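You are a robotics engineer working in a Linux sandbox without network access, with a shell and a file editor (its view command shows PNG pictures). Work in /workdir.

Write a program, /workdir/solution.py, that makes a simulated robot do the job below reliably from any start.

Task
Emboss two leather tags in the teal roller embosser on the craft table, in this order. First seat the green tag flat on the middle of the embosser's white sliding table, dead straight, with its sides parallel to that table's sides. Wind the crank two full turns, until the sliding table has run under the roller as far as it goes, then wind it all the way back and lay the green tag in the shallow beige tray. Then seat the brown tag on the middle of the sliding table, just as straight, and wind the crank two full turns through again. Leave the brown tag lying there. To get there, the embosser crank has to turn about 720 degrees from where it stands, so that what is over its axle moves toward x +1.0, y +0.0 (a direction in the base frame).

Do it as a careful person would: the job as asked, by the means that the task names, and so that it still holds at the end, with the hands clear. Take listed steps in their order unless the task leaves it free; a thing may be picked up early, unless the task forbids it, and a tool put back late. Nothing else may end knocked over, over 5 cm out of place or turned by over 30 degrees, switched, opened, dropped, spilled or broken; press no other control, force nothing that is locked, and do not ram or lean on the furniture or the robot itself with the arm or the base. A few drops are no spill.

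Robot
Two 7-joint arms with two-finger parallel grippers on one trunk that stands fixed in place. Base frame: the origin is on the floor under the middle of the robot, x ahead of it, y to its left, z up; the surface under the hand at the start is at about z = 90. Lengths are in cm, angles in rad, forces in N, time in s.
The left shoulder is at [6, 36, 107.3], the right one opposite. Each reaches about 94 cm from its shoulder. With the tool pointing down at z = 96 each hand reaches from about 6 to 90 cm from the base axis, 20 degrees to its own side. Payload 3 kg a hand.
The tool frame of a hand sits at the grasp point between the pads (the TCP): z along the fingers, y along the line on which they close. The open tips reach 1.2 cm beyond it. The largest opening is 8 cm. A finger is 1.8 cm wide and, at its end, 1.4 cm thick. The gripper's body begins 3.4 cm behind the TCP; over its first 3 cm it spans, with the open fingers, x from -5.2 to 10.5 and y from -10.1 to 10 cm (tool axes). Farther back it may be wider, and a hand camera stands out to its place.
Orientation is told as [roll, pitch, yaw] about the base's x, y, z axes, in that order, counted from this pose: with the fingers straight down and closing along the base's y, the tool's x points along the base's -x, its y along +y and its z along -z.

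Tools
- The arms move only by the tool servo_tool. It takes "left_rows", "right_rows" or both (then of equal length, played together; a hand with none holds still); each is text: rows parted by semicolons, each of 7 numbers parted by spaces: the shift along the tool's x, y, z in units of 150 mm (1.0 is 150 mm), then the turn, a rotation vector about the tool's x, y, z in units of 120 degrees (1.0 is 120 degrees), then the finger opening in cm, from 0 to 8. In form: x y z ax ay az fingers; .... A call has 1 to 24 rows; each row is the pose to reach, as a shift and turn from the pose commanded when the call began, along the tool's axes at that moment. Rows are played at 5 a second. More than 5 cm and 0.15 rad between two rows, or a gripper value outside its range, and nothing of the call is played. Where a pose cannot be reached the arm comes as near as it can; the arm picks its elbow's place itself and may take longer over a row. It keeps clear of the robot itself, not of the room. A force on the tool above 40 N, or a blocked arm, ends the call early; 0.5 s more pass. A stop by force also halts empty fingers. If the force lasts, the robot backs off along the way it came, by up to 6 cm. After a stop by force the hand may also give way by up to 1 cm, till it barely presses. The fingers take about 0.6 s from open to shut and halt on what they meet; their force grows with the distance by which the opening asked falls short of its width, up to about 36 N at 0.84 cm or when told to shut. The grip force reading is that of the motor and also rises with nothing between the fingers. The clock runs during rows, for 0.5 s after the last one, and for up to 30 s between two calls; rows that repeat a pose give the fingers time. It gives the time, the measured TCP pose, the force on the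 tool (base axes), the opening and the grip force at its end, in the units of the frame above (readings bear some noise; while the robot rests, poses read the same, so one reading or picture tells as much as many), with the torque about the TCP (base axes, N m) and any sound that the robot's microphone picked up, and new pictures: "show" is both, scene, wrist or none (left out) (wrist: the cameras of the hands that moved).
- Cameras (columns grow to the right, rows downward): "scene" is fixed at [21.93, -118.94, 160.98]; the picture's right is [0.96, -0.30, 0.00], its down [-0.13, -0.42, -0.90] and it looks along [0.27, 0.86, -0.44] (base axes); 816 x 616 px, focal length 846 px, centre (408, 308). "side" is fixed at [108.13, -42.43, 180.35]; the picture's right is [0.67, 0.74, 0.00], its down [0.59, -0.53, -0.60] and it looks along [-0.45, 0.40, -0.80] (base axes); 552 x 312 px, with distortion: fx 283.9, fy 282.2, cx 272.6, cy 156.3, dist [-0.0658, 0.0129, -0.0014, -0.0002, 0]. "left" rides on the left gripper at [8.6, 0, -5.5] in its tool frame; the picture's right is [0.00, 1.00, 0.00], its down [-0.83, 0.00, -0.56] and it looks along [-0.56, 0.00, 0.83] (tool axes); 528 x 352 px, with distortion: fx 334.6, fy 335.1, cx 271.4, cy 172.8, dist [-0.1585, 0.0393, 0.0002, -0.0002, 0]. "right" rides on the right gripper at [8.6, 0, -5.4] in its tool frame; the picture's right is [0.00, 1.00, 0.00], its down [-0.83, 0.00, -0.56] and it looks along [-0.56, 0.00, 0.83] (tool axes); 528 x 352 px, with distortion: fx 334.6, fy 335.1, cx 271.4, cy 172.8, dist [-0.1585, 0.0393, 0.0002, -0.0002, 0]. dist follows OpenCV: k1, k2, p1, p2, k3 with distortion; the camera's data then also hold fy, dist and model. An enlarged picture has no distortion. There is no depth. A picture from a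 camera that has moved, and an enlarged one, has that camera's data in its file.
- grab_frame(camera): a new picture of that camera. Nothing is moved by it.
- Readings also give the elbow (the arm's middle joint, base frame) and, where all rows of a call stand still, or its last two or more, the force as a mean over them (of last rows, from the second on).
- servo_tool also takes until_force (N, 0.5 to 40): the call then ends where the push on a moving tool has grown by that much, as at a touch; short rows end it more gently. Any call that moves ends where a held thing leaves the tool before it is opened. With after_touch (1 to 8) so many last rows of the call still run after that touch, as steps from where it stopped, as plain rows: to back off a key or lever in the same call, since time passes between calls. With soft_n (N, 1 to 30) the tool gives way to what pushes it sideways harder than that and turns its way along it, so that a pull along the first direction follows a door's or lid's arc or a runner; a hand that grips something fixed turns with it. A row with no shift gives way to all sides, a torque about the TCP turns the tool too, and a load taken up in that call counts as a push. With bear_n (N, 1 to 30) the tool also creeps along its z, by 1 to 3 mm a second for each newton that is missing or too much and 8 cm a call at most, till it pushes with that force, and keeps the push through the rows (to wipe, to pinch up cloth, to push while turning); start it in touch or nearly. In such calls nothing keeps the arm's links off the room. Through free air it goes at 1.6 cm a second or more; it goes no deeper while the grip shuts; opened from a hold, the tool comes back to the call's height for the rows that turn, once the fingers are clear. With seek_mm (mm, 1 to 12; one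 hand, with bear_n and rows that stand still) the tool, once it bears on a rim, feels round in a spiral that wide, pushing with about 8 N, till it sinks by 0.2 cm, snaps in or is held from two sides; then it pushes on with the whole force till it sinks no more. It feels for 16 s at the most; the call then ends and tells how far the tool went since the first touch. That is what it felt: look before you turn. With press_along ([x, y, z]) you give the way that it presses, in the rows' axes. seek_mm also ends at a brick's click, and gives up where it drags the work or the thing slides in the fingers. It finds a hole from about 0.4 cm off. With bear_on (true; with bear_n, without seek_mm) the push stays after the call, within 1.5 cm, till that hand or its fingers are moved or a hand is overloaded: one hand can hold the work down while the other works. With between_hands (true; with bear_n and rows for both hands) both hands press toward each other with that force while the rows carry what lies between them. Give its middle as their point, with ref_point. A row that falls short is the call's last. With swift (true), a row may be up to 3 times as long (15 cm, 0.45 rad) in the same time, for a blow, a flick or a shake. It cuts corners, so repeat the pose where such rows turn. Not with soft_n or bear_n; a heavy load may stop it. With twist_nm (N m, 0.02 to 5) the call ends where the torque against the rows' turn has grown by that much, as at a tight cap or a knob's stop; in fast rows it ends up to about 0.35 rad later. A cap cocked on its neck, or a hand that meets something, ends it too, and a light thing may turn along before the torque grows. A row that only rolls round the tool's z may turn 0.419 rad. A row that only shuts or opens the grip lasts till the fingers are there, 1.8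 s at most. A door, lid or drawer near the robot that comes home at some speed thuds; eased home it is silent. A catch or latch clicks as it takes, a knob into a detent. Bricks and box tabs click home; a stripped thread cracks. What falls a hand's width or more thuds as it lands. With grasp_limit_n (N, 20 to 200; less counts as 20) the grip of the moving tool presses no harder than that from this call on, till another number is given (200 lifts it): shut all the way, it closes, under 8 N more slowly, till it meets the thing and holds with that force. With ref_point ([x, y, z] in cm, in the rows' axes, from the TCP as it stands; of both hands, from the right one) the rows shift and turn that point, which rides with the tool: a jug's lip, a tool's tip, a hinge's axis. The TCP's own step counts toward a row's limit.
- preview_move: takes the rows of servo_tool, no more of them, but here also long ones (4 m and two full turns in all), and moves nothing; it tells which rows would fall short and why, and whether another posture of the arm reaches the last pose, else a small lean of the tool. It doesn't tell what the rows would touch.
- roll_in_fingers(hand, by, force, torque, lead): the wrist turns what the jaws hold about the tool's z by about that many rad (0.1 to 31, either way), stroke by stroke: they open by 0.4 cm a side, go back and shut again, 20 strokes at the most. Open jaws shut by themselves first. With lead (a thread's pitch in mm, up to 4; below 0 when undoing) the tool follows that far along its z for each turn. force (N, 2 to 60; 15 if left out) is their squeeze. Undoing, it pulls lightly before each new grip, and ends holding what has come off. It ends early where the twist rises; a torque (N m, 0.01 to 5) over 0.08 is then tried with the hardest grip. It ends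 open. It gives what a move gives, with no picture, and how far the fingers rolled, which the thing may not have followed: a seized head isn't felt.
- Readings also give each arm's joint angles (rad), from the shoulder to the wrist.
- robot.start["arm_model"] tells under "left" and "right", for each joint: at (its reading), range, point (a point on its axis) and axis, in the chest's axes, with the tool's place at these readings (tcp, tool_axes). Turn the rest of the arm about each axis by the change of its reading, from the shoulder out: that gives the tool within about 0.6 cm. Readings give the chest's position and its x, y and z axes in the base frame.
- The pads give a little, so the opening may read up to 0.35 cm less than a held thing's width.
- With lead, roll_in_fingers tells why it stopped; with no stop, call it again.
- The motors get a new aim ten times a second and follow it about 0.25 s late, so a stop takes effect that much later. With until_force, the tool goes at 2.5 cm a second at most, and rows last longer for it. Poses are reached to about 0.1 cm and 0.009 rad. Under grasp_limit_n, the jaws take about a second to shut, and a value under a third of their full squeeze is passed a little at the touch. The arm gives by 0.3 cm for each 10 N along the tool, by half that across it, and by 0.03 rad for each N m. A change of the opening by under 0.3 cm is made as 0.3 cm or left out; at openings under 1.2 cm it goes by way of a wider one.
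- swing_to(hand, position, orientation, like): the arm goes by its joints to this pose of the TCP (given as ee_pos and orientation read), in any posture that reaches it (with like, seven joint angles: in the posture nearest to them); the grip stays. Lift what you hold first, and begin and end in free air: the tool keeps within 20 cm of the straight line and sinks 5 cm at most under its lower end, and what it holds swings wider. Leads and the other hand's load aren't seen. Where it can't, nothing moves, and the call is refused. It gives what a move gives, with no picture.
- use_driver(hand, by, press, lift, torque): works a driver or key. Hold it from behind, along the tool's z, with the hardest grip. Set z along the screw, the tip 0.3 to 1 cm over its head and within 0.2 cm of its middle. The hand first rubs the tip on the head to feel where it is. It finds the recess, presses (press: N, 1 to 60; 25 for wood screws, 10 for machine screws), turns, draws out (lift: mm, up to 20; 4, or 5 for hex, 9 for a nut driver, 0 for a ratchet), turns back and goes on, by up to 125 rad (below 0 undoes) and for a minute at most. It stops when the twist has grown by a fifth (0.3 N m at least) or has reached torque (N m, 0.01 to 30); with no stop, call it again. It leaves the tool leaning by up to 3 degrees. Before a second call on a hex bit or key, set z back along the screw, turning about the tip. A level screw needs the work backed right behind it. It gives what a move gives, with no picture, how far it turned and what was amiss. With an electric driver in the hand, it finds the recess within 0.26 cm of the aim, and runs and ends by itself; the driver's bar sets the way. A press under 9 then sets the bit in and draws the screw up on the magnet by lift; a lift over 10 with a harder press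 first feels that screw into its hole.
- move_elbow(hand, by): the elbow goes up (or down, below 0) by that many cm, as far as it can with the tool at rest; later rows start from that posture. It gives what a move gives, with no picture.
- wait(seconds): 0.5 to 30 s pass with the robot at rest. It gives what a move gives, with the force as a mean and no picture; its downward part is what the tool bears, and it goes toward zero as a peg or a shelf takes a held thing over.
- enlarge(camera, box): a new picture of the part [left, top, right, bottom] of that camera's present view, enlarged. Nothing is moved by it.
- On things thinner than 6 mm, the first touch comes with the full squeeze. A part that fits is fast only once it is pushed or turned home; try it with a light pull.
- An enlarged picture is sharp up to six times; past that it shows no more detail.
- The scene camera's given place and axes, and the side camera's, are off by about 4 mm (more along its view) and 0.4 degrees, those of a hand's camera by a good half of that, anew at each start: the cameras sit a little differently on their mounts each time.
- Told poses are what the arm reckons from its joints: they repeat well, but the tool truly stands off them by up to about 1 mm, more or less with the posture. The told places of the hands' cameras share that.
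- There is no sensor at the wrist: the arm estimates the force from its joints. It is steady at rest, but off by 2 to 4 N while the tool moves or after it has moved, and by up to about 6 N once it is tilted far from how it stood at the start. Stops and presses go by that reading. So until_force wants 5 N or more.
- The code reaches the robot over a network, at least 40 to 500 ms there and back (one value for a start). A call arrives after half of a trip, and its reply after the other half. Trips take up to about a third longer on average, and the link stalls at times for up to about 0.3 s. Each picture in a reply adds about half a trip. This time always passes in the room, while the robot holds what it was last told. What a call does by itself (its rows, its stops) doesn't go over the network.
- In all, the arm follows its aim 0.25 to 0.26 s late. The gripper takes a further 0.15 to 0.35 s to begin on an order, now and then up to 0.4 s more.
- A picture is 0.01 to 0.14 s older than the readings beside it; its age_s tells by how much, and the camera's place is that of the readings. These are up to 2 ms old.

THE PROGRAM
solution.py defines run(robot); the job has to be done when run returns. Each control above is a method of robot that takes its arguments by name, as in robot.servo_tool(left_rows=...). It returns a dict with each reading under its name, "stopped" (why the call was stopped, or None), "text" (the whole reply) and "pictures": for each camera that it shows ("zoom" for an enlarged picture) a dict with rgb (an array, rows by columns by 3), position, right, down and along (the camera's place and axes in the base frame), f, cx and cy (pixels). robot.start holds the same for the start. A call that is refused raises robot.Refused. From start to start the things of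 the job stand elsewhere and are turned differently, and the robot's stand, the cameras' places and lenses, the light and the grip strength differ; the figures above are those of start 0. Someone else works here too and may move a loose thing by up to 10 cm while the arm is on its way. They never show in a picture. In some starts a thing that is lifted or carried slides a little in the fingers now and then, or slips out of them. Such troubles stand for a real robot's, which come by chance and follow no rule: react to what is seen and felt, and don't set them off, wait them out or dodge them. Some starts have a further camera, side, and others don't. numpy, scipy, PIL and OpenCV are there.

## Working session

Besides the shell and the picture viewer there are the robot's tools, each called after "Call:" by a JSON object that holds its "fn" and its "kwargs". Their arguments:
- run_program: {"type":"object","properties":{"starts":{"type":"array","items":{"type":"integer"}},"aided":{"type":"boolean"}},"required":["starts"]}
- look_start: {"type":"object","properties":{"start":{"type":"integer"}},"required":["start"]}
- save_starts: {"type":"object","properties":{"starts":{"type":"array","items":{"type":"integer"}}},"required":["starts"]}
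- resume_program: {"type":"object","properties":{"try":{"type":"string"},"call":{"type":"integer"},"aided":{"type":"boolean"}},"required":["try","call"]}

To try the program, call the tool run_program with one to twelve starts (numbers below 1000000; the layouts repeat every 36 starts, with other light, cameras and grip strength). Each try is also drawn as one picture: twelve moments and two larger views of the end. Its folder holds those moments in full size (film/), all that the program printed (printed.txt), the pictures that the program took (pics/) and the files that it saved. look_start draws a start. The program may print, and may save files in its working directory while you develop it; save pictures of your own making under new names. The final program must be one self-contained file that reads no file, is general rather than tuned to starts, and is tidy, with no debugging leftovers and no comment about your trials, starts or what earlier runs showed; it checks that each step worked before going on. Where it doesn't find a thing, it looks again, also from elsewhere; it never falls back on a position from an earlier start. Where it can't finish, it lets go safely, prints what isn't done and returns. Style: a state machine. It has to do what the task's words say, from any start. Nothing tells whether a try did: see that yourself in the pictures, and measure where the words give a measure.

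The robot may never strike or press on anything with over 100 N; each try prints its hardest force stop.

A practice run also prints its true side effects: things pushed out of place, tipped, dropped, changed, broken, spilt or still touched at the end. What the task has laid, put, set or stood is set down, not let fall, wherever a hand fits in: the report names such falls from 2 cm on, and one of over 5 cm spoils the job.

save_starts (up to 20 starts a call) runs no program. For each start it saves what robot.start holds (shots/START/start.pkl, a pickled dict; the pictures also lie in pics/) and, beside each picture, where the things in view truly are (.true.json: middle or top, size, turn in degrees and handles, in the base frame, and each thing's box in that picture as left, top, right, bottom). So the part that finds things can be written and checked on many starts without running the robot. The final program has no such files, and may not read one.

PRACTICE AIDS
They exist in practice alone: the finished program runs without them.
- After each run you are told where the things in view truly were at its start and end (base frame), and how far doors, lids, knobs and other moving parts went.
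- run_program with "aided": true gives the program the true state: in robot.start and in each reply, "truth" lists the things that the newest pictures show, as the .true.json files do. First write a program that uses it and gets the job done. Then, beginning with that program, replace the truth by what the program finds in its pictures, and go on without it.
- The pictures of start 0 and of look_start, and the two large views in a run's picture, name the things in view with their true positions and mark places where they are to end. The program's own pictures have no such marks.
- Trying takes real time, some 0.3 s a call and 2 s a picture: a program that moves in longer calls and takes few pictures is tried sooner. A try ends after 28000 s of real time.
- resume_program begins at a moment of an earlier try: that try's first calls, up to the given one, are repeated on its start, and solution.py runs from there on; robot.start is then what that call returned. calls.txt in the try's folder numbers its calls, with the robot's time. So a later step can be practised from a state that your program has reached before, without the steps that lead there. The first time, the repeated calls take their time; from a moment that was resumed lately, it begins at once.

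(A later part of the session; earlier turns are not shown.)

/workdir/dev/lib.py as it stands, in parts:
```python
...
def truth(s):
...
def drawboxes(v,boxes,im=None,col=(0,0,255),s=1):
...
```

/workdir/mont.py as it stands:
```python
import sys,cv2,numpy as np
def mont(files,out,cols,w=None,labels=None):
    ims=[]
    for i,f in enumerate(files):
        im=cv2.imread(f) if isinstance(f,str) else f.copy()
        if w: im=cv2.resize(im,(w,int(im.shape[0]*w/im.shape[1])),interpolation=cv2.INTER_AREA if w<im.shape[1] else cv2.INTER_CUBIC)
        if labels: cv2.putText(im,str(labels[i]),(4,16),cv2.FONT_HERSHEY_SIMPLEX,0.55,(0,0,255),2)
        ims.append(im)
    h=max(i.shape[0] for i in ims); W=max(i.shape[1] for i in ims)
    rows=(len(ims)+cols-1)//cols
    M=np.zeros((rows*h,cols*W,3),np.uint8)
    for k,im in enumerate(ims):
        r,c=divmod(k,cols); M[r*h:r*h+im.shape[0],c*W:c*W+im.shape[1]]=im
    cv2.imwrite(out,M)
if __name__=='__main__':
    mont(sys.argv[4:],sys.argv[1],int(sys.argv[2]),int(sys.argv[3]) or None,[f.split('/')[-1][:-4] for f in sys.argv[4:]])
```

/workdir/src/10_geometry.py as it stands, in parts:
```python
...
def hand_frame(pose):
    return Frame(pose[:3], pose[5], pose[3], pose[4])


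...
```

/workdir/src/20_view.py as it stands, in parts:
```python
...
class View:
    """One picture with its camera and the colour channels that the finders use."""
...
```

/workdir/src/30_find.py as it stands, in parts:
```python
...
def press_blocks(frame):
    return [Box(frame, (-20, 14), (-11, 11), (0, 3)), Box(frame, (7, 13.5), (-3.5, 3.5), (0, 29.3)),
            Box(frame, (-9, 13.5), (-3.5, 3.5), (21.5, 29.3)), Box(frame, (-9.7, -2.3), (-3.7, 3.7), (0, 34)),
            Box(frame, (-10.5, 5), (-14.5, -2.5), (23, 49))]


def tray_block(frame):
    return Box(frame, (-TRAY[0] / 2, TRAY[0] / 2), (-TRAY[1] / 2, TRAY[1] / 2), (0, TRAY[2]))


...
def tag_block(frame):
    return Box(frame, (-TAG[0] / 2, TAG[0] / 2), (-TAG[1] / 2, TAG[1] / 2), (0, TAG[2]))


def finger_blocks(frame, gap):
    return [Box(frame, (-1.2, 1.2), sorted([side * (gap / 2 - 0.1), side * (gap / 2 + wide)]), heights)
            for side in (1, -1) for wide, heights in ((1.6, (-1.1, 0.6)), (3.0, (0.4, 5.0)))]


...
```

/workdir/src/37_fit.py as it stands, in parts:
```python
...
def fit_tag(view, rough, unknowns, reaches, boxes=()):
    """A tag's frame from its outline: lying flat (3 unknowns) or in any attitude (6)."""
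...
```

```bash
cd /workdir; head -c 3500 runs/008_start11/printed.txt; ls runs/008_start11 runs/008_start11/film
```

```text
[survey c0 t0]   plate [1.00e+00 1.80e-01 1.97e+02]   tray score 1.21Done: find the embosser, the tray and the tags.

    E [64.91, 15.05, 90.0, 0.01] press [66.3, -40.7, 90.0, 3.0] tray [68.11, -8.75, 90.0, -1.0] {'green': [51.91, 34.55, 90.0, 30.0], 'brown': [43.91, 49.05, 90.0, 0.0]}
[find_tag c6 t14]   tag 0 0.99 [  1.     0.28 180.  ]
    E [64.91, 15.05, 90.0, 0.01] press [66.3, -40.7, 90.0, 3.0] tray [68.11, -8.75, 90.0, -1.0] {'green': [51.76, 34.36, 90.0, 29.73], 'brown': [43.91, 49.05, 90.0, 0.0]}
[pick_tag c9 t26]   tag 0 1.00 [  0.78   0.97 180.  ]   touch True [0.01 0.01 0.  ] [ 0.2 -1.1 -0.8]
[carry_tag c16 t38]
[lay_tag c19 t51]   in hand [ 1.    0.25 99.  ] [ 0.06 -0.02 -0.12] [-0.41  0.31 -0.  ]   touch True [-0.001 -0.004 -0.103  0.002  0.003  0.002] [ 0.5 -1.  -1.1]
[check_seat c24 t58]   plate [  1.     0.31 197.  ]   tag 0 0.10 [ 0. inf  0.]   tag 5.0 0.96 [  1.     0.39 180.  ]The green tag lies 0.17 cm off the middle and 0.00 degrees off straight.
Done: seat the green tag on the sliding table.

    E [64.92, 15.08, 90.0, 0.06] press [66.3, -40.7, 90.0, 3.0] tray [68.11, -8.75, 90.0, -1.0] {'green': [53.25, 15.06, 95.0, 0.06], 'brown': [43.91, 49.05, 90.0, 0.0]}
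[clear_tray c26 t60]   tray score 0.74   room -3.1   tray score 0.77
[clear_tray c37 t91]   room 1.6
[take_crank c37 t91]   cage gap 0.85 [-1.3 -0.3  3.2]
[wind c42 t109] 177 [ 1.  0. -0.] 354 [-4. -1.  0.] 532 [1. 0. 2.] 709 [-2.  1.  1.] 726 [-5.  0.  2.] 724 [-0. -1.  1.]
[check_wind c48 t148]   travel 14.3Done: wind the green tag through.

[clear_tray c49 t148]
[wind c49 t148] 543 [-2.  0.  1.] 365 [ 2.  0. -0.] 188 [-2.  1.  2.] 129 [-1.  0.  0.]
[wind c53 t178] 11 [2. 1. 1.] -5 [4. 2. 2.] -4 [-0. -0.  3.]
[check_wind c56 t189]   travel 0.1Done: wind the sliding table back.

[find_tag c59 t194]   tray score 0.81   tag 0 0.16 [ 0.92  0.71 59.  ]   tag 5.0 0.85 [  1.     0.38 180.  ]
    E [64.92, 15.08, 90.0, 0.06] press [66.3, -40.7, 90.0, 3.0] tray [67.71, -17.75, 90.0, 0.0] {'green': [53.24, 14.96, 95.0, 0.32], 'brown': [43.91, 49.05, 90.0, 0.0]}
[pick_tag c63 t202]   tag 0 0.08 [ 0. inf  0.]   tag 5.0 0.87 [  0.78   0.98 180.  ]   touch True [-0.    0.03 -0.02] [-1.9  1.1  2.9]
[carry_tag c70 t214]
[lay_tag c72 t222]   in hand [  1.     0.16 141.  ] [ 0.1  -0.03 -0.15] [-0.16 -0.47  0.02]   touch True [0.056 0.025 0.25  0.002 0.002 0.001] [-0.3  0.2  1.3]
[check_tray c77 t232]   tray score 0.78   tag 0 0.91 [  1.     0.19 180.  ]Done: lay the green tag in the tray.

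    E [64.92, 15.08, 90.0, 0.06] press [66.3, -40.7, 90.0, 3.0] tray [67.91, -17.95, 90.0, 0.0] {'green': [67.82, -17.69, 90.2, 0.2], 'brown': [43.91, 49.05, 90.0, 0.0]}
[find_tag c79 t235]   tag 0 1.00 [  1.     0.21 180.  ]
    E [64.92, 15.08, 90.0, 0.06] press [66.3, -40.7, 90.0, 3.0] tray [67.91, -17.95, 90.0, 0.0] {'green': [67.82, -17.69, 90.2, 0.2], 'brown': [43.7, 49.11, 90.0, 0.84]}
[pick_tag c82 t244]   tag 0 1.00 [  0.81   0.92 180.  ]   touch True [-0.02 -0.02  0.01] [-0.7  0.9 -2.5]
[carry_tag c89 t255]
[lay_tag c90 t260]   in hand [  0.75   1.01 141.  ] [ 0.04 -0.03 -0.14] [-0.07  0.52  0.  ]   touch True [ 0.052 -0.013 -0.118  0.005  0.001  0.008] [-0.4 -0.5 -0.3]
[check_seat c95 t268]   plate [  1.     0.34 197.  ]   tag 0 0.10 [ 0. inf  0.]   tag 5.0 1.00 [  1.     0.48 180.  ]The brown tag lies 0.08 cm off the middle and 0.35 degrees off straight.
Done: seat the brown tag on the sliding table.

    E [64.96, 15.06, 90.0, 0.03] press [66.3, -40.7, 90.0, 3.0] tray [67.9runs/008_start11:
calls.txt
film
film.png
log.pkl
pics
printed.txt
solution.py

runs/008_start11/film:
00_0s.png
01_23s.png
02_43s.png
03_69s.png
04_91s.png
05_118s.png
06_144s.png
07_179s.png
08_214s.png
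09_270s.png
10_325s.png
11_381s.png
```

View /workdir/runs/008_start11/film.png

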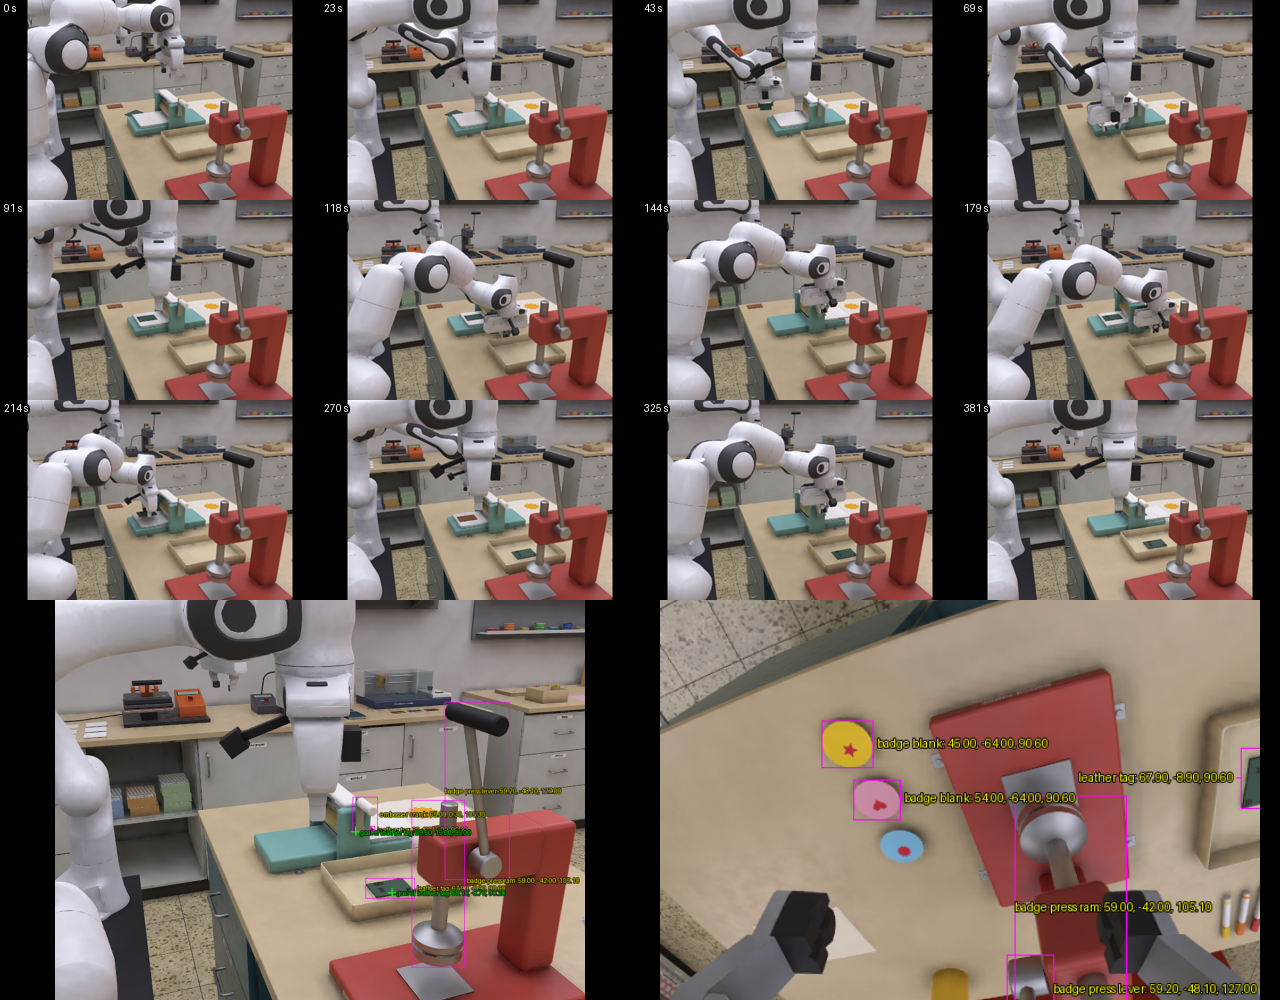

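```bash
cd /workdir; cat >> dev/lib.py <<'E'
def runlog(name):
    d=glob.glob(f'/workdir/runs/{name}*')[0]; L=pickle.load(open(d+'/log.pkl','rb')); L['s']=int(d.split('start')[1]); L['T']=truth(L['s']%36); L['dir']=d
    for w in L['views']:
        f=hand_frame(w['pose']); w['get']=(lambda w=w,f=f:View(w['pic'],finger_blocks(f,w['gap']),f.axes@w['off']))
    return L
E
cat > /tmp/t.py <<'E'
exec(open('/workdir/dev/lib.py').read())
L=runlog('008'); T=L['T']
for c in L['calls']:
    if c['state']=='wind' and c['stop']: print(c['n'],c['text'][:700].replace('\n',' | '),'\n')
print([(c['n'],c['h'][0],round(c['de'])) for c in L['calls'] if c['de']>4])
print([(i,w['state'],w['hand'][0]) for i,w in enumerate(L['views'])])
W=L['views']; ims=[]
v=W[2]['get'](); ims.append(drawboxes(v,press_blocks(T['press'])+[tray_block(T['tray'])],s=1.5))
v=W[5]['get'](); f,fit=fit_tag(v,T['green'],3,(10,5,3)); ims.append(drawboxes(v,[tag_block(f)],s=1.5)); print(fit)
v=W[6]['get'](); ims.append(drawboxes(v,[],s=1.5))
v=W[7]['get'](); ims.append(drawboxes(v,[],s=1.5))
mont(ims,'v/a.png',2)
E
python /tmp/t.py
```

```text
47 time_s: 147.6 | left_ee_pos: [44.41, 47.8, 127.94] | left_orientation: [0.0, -0.002, 0.295] | left_force: [-0.1, 1.2, -0.8] | left_wrist_torque: [-0.15, -0.06, 0.1] | left_finger_gap: 7.97 | left_gripper_force: 0.0 | left_joint angles: [-0.056, -0.475, -0.178, 2.005, -0.08, 1.602, 0.077] | left_elbow: [-1.3, 37.1, 139.12] | right_ee_pos: [65.6, -4.25, 105.5] | right_orientation: [0.0, 0.001, 1.576] | right_force: [-4.6, 0.5, 1.7] | right_wrist_torque: [-0.01, 0.01, -0.06] | right_finger_gap: 0.93 | right_gripper_force: 2.0 | right_joint angles: [0.576, 0.408, -0.105, 1.55, 0.044, 1.185, -1.112] | right_elbow: [23.3, -25.78, 133.0] | right joints allow a turn about the tool's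 z of: [3.316, -2.618] | chest position: [-0.02, 0.0, 

53 time_s: 178.5 | left_ee_pos: [44.42, 47.81, 127.93] | left_orientation: [0.0, -0.002, 0.295] | left_force: [-0.4, -0.1, -1.9] | left_wrist_torque: [-0.07, -0.03, 0.1] | left_finger_gap: 7.97 | left_gripper_force: 0.1 | left_joint angles: [-0.056, -0.475, -0.178, 2.005, -0.08, 1.602, 0.077] | left_elbow: [-1.3, 37.1, 139.12] | right_ee_pos: [70.03, -4.26, 94.9] | right_orientation: [-0.005, 0.002, 1.571] | right_force: [-0.6, 0.3, 0.3] | right_wrist_torque: [0.0, -0.26, 0.05] | right_finger_gap: 0.85 | right_gripper_force: 0.0 | right_joint angles: [0.525, 0.634, -0.082, 1.47, 0.052, 1.037, -1.14] | right_elbow: [28.31, -23.9, 127.89] | right joints allow a turn about the tool's z of: [3.491, -2.793] | chest position: [-0.02, 0 

55 time_s: 188.3 | left_ee_pos: [44.44, 47.81, 127.93] | left_orientation: [0.0, -0.002, 0.295] | left_force: [0.4, -0.2, -1.8] | left_wrist_torque: [0.07, -0.02, -0.05] | left_finger_gap: 7.97 | left_gripper_force: 0.1 | left_joint angles: [-0.056, -0.475, -0.178, 2.005, -0.08, 1.602, 0.077] | left_elbow: [-1.3, 37.1, 139.12] | right_ee_pos: [64.31, -4.36, 105.61] | right_orientation: [0.003, -0.004, 1.574] | right_force: [4.4, 1.6, 1.6] | right_wrist_torque: [0.03, 0.2, 0.07] | right_finger_gap: 0.95 | right_gripper_force: 2.4 | right_joint angles: [0.545, 0.365, -0.056, 1.611, 0.026, 1.166, -1.093] | right_elbow: [22.48, -26.6, 133.9] | right joints allow a turn about the tool's z of: [3.316, -2.618] | chest position: [0.0, 0. 

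108 time_s: 328.9 | left_ee_pos: [44.4, 47.9, 127.97] | left_orientation: [-0.002, 0.009, 0.297] | left_force: [0.2, -0.2, -0.9] | left_wrist_torque: [-0.1, 0.05, 0.01] | left_finger_gap: 8.0 | left_gripper_force: 0.0 | left_joint angles: [-0.017, -0.471, -0.209, 1.995, -0.093, 1.616, 0.091] | left_elbow: [-1.2, 37.6, 139.1] | right_ee_pos: [65.64, -4.33, 105.57] | right_orientation: [-0.002, -0.002, 1.573] | right_force: [-4.0, 0.8, 1.8] | right_wrist_torque: [0.02, -0.12, -0.04] | right_finger_gap: 0.95 | right_gripper_force: 1.5 | right_joint angles: [0.574, 0.407, -0.105, 1.553, 0.047, 1.183, -1.112] | right_elbow: [23.3, -25.8, 133.1] | right joints allow a turn about the tool's z of: [3.316, -2.618] | chest position: [-0.02, 

[(4, 'r', 8), (30, 'l', 5), (31, 'l', 5), (32, 'l', 5), (33, 'l', 4), (34, 'l', 4), (35, 'l', 4), (80, 'r', 11), (115, 'r', 9), (128, 'l', 5)]
[(0, '', 'l'), (1, '', 'r'), (2, 'survey', 'r'), (3, 'survey', 'l'), (4, 'find_tag', 'l'), (5, 'pick_tag', 'l'), (6, 'lay_tag', 'l'), (7, 'check_seat', 'l'), (8, 'clear_tray', 'l'), (9, 'clear_tray', 'l'), (10, 'check_wind', 'r'), (11, 'check_wind', 'r'), (12, 'find_tag', 'r'), (13, 'find_tag', 'r'), (14, 'pick_tag', 'r'), (15, 'lay_tag', 'r'), (16, 'check_tray', 'r'), (17, 'find_tag', 'l'), (18, 'pick_tag', 'l'), (19, 'lay_tag', 'l'), (20, 'check_seat', 'l'), (21, 'clear_tray', 'r'), (22, 'check_wind', 'r'), (23, 'return_tray', 'r'), (24, 'return_tray', 'l')]
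Fit(change=array([-0.00254261, -0.00400737, -0.0014181 ]), support=0.7833333333333333, scatter=0.9677123864460878, count=180)
```

View /workdir/v/a.png

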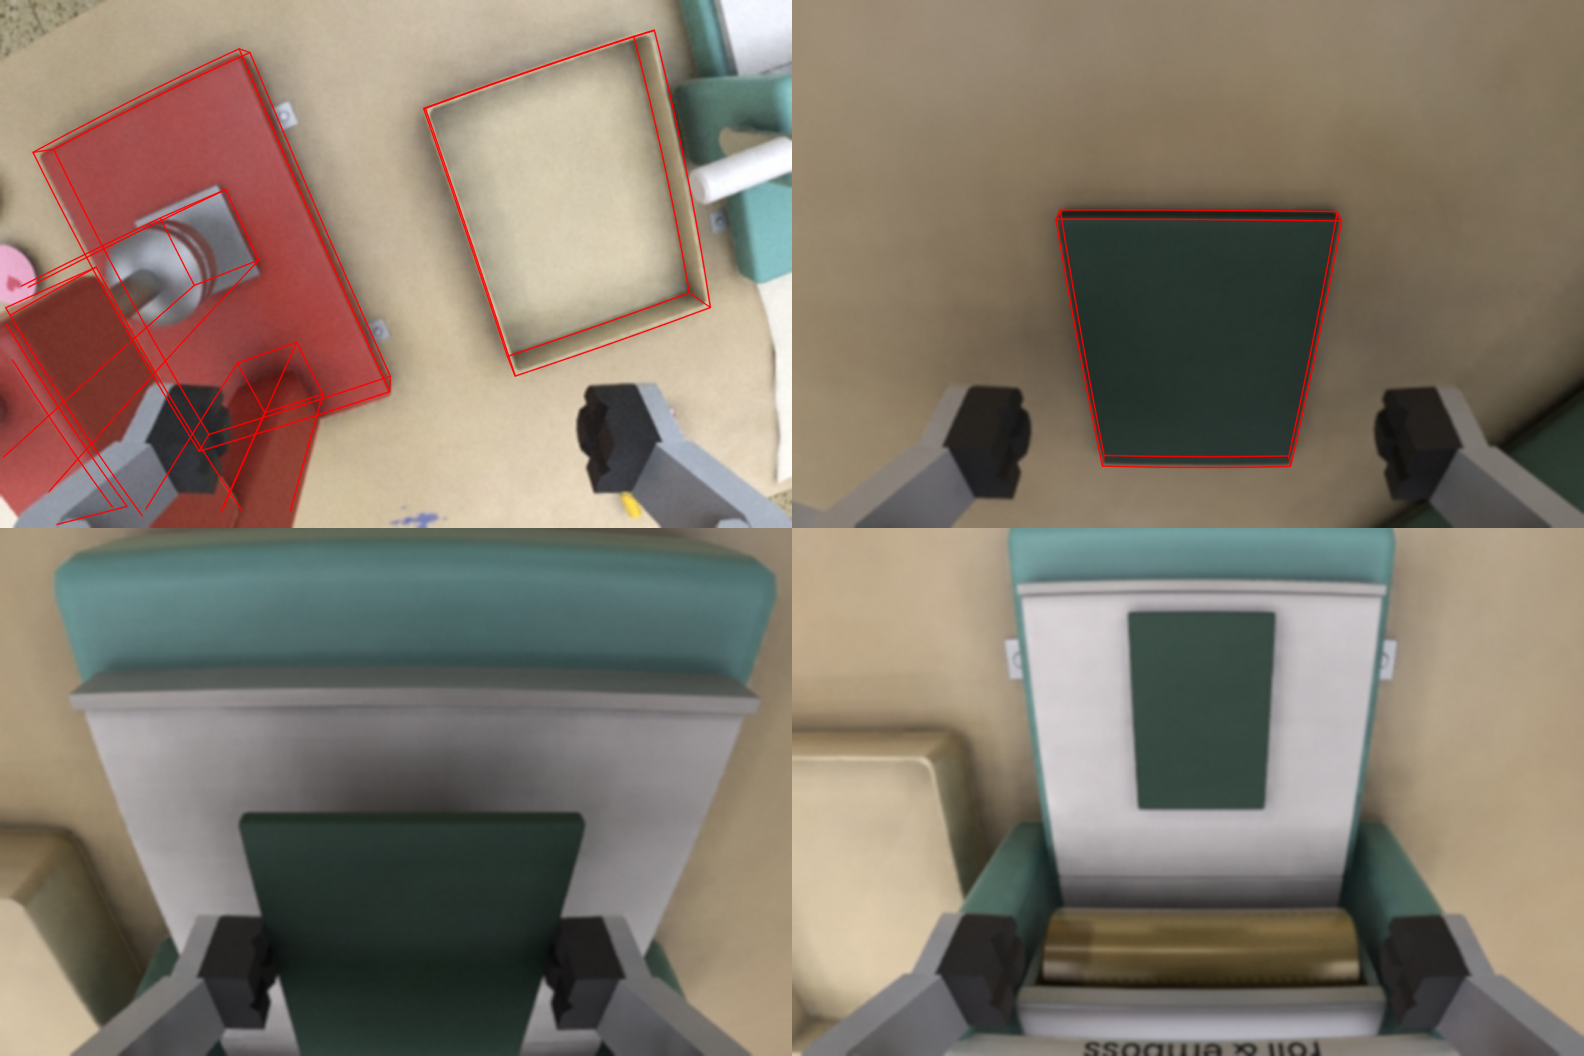

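```bash
cd /workdir && cat build.sh && wc -l src/* && cat src/10_geometry.py src/20_view.py
```

```text
#!/bin/bash
# ./build.sh dev [extra.py] | final
cd /workdir
if [ "$1" = dev ]; then cat src/*.py dev/hook.py $2 > solution.py; else cat src/*.py | grep -v '#DEV' > solution.py; fi
python -m py_compile solution.py && wc -l solution.py
  118 src/10_geometry.py
  116 src/20_view.py
  161 src/30_find.py
   36 src/35_find2.py
   61 src/37_fit.py
  147 src/40_arm.py
   68 src/50_hand.py
  189 src/60_plan.py
  155 src/70_bench.py
  401 src/80_job.py
 1452 total
"""Emboss two leather tags in the roller embosser.

Lengths are in cm and angles in rad.  A hand pose is (x, y, z, roll, pitch, yaw), as the robot
tells it; the hand's own frame has z up the fingers, y along the jaws and the camera at -x.
The embosser's frame lies on the table under the roller: u along the feed, v to its left.
"""
import itertools
from collections import Counter, namedtuple

import cv2
import numpy as np
from scipy.spatial.transform import Rotation

# The things of the job
TABLE = 90.0
TAG = np.array([9.0, 6.0, 0.4])
TRAY = np.array([26.0, 20.0, 4.0])
TRAY_SHEET = 0.3
BED, PLATE = 4.0, 5.0
PLATE_REAR, PLATE_FRONT, PLATE_SIDE = -17.4, 4.0, 7.5
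SEAT = -11.5
TRAVEL, FULL_WIND = 16.0, 4 * np.pi
AXLE, CRANK_ARM, HANDLE_RADIUS = 11.0, 6.5, 1.1
HANDLE_ROOT, HANDLE_END = -13.2, -20.3

# The robot
TOOL_DOWN = np.diag([-1.0, 1.0, -1.0])
OPEN = 8.0
TIP, FINGER_HALF = 1.2, 0.9
LENS = np.array([-8.6, 0.0, 5.5])
UP = np.array([0.0, 0.0, 1.0])


# ---------------------------------------------------------------- geometry

def wrap(angle, period=2 * np.pi):
    return (angle + period / 2) % period - period / 2


def unit(vectors):
    return vectors / np.maximum(np.linalg.norm(vectors, axis=-1, keepdims=True), 1e-9)


def heading(yaw):
    return np.array([np.cos(yaw), np.sin(yaw), 0.0])


def grid(*axes):
    return np.array(list(itertools.product(*axes)), float)


def span(low, high, step):
    return np.linspace(low, high, max(int(np.ceil(abs(high - low) / step)), 1) + 1)


def ramp(value, zero, one):
    return np.clip((value - zero) / (one - zero), 0, 1)


def hand_axes(poses):
    return Rotation.from_euler("xyz", np.asarray(poses)[..., 3:]).as_matrix()


def hand_frame(pose):
    return Frame(pose[:3], pose[5], pose[3], pose[4])


def raised(pose, by):
    return pose + np.array([0, 0, by, 0, 0, 0.0])


class Frame:
    """Where a thing stands: its origin and its axes in the base frame."""

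    def __init__(self, origin, yaw, roll=0.0, pitch=0.0):
        self.origin = np.array(origin, float)
        self.yaw, self.roll, self.pitch = yaw, roll, pitch
        self.axes = Rotation.from_euler("xyz", [roll, pitch, yaw]).as_matrix()

    def world(self, points):
        return np.asarray(points, float) @ self.axes.T + self.origin

    def local(self, points):
        return (np.asarray(points, float) - self.origin) @ self.axes

    def moved(self, dx=0.0, dy=0.0, dyaw=0.0, dz=0.0, droll=0.0, dpitch=0.0):
        return Frame(self.origin + [dx, dy, dz], self.yaw + dyaw, self.roll + droll, self.pitch + dpitch)

    @property
    def tilt(self):
        return float(np.arccos(min(self.axes[2, 2], 1.0)))


class Box:
    """A block in a frame, given by its ranges along the frame's three axes."""

    def __init__(self, frame, *ranges):
        self.frame = frame
        self.low, self.high = np.array(ranges, float).T

    def corners(self):
        return self.frame.world(grid(*zip(self.low, self.high)))

    def distance(self, points):
        """Signed distance of points from the block: below zero inside."""
        local = self.frame.local(points)
        beyond = np.maximum(self.low - local, local - self.high)
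        return np.linalg.norm(np.maximum(beyond, 0), axis=-1) + np.minimum(beyond.max(-1), 0)

    def hides(self, eye, points):
        """Which points lie behind the block, as seen from the eye."""
        start = self.frame.local(eye)
        ray = self.frame.local(points) - start
        ray = np.where(np.abs(ray) < 1e-9, 1e-9, ray)
        one, two = (self.low - start) / ray, (self.high - start) / ray
        enter, leave = np.minimum(one, two).max(-1), np.maximum(one, two).min(-1)
        return (enter < leave) & (leave > 0) & (enter < 1)


# ---------------------------------------------------------------- pictures

class View:
    """One picture with its camera and the colour channels that the finders use."""

    def __init__(self, picture, blockers=(), shift=(0.0, 0.0, 0.0)):
        self.eye = np.array(picture["position"], float) + shift
        self.axes = np.array([picture[name] for name in ("right", "down", "along")], float)
        self.focal = np.array([picture["f"], picture.get("fy", picture["f"])])
        self.centre = np.array([picture["cx"], picture["cy"]]) - 0.5
        self.dist = np.array(picture.get("dist", np.zeros(5)), float)
        self.blockers = list(blockers)
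        rgb = np.asarray(picture["rgb"], np.float32)
        self.size = np.array(rgb.shape[1::-1])
        self.red, self.green, self.blue = cv2.split(cv2.GaussianBlur(rgb, (0, 0), 0.7))
        self.light = (self.red + self.green + self.blue) / 3
        self.warm = np.log((self.red + 4) / (self.green + 4))
        self.cool = np.log((self.blue + 4) / (self.green + 4))

    def project(self, points):
        """Pixels of points, and which of them fall inside the picture."""
        seen = (np.asarray(points, float) - self.eye) @ self.axes.T
        x, y = np.moveaxis(seen[..., :2] / np.maximum(seen[..., 2:], 0.1), -1, 0)
        k1, k2, p1, p2, k3 = self.dist
        r2 = x * x + y * y
        gain = 1 + r2 * (k1 + r2 * (k2 + r2 * k3))
        bent = np.stack([x * gain + 2 * p1 * x * y + p2 * (r2 + 2 * x * x),
                         y * gain + 2 * p2 * x * y + p1 * (r2 + 2 * y * y)], -1)
        pixels = np.clip(bent * self.focal + self.centre, -1e4, 1e4)
        inside = (seen[..., 2] > 1) & (r2 < 2.5) & np.all((pixels >= 1) & (pixels <= self.size - 2), -1)
        return pixels, inside

    def visible(self, points, boxes=()):
        shown = self.project(points)[1]
        for box in [*self.blockers, *boxes]:
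            shown[shown] = ~box.hides(self.eye, points[shown])
        return shown

    def on_plane(self, pixels, z):
        """Where the rays through pixels meet the level plane at height z."""
        matrix = np.array([[self.focal[0], 0, self.centre[0]], [0, self.focal[1], self.centre[1]], [0, 0, 1]])
        flat = cv2.undistortPoints(np.asarray(pixels, float).reshape(-1, 1, 2), matrix, self.dist)[:, 0]
        rays = np.c_[flat, np.ones(len(flat))] @ self.axes
        return self.eye + rays * ((z - self.eye[2]) / np.minimum(rays[:, 2:], -1e-3))


def sample(channel, pixels):
    return cv2.remap(channel, pixels.astype(np.float32), None, cv2.INTER_LINEAR, borderMode=cv2.BORDER_REPLICATE)


# An outline: points on a thing's edges, the edges' directions, and the way from dark to bright.
Outline = namedtuple("Outline", "points along bright")
Fit = namedtuple("Fit", "change support scatter count")


def outline(segments, step):
    parts = []
    for start, end, bright in segments:
        start, end = np.array(start, float), np.array(end, float)
        length = np.linalg.norm(end - start)
        points = start + span(0, 1, step / length)[:, None] * (end - start)
        parts.append([points, *(np.tile(row, (len(points), 1)) for row in ((end - start) / length, bright))])
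    return Outline(*(np.vstack(column).astype(float) for column in zip(*parts)))


def edge_normals(view, frame, edges):
    """Pixels of an outline's points, and the picture directions across it from dark to bright."""
    pixels, ahead, bright = (view.project(frame.world(edges.points + 0.05 * step))[0]
                             for step in (0, edges.along, edges.bright))
    normals = unit(ahead - pixels)[:, ::-1] * [1, -1]
    return pixels, normals * np.where(np.sum(normals * (bright - pixels), 1) < 0, -1, 1)[:, None]


def trace_edges(channel, pixels, normals, reach):
    """The steepest rise of the channel across each edge point: its pixel and its steepness."""
    offsets = np.arange(-reach - 1, reach + 1.01, 0.5)
    profile = sample(channel, pixels[:, None] + normals[:, None] * offsets[:, None])
    slope, offsets = profile[:, 2:] - profile[:, :-2], offsets[1:-1]
    peak = np.argmax((slope * np.exp(-0.5 * (offsets / reach) ** 2))[:, 1:-1], 1) + 1
    before, top, after = (slope[np.arange(len(peak)), peak + k] for k in (-1, 0, 1))
    fine = np.clip(0.5 * (after - before) / np.maximum(2 * top - before - after, 1e-6), -1, 1)
    return pixels + normals * (offsets[peak] + 0.5 * fine)[:, None], top


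def fit_edges(view, channel, edges, place, unknowns, reaches, boxes=()):
    """Fits an outline to a picture.  place(change) gives the outline's frame.

    The fit tells the change, the share of the visible outline that lies on an edge of the
    picture, the scatter about it in pixels and the number of visible points."""
    change = np.zeros(unknowns)
    for reach in reaches:
        frame = place(change)
        shown = view.visible(frame.world(edges.points), boxes)
        if shown.sum() < 12:
            return Fit(change, 0.0, np.inf, int(shown.sum()))
        part = Outline(*(column[shown] for column in edges))
        pixels, normals = edge_normals(view, frame, part)
        targets, steepness = trace_edges(channel, pixels, normals, reach)

        def misses(trial):
            return np.sum((view.project(place(trial).world(part.points))[0] - targets) * normals, 1)

        miss = misses(change)
        slopes = np.stack([(misses(change + 1e-4 * axis) - miss) / 1e-4 for axis in np.eye(unknowns)], 1)
        trust = np.clip((steepness - 1.5) / 4, 0, 1)
        step = np.zeros(unknowns)
        for scale in (reach, reach / 2, reach / 4, reach / 4):
            weights = trust / (1 + ((miss + slopes @ step) / scale) ** 2)
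            normal = slopes.T @ (slopes * weights[:, None])
            step = -np.linalg.solve(normal + 5 * np.eye(unknowns), slopes.T @ (weights * miss))
        change = change + step
    miss = misses(change)
    good = (np.abs(miss) < 1.3) & (trust > 0.4)
    return Fit(change, float(good.mean()), float(np.sqrt(np.mean(np.minimum(miss ** 2, 4)))), len(miss))
```

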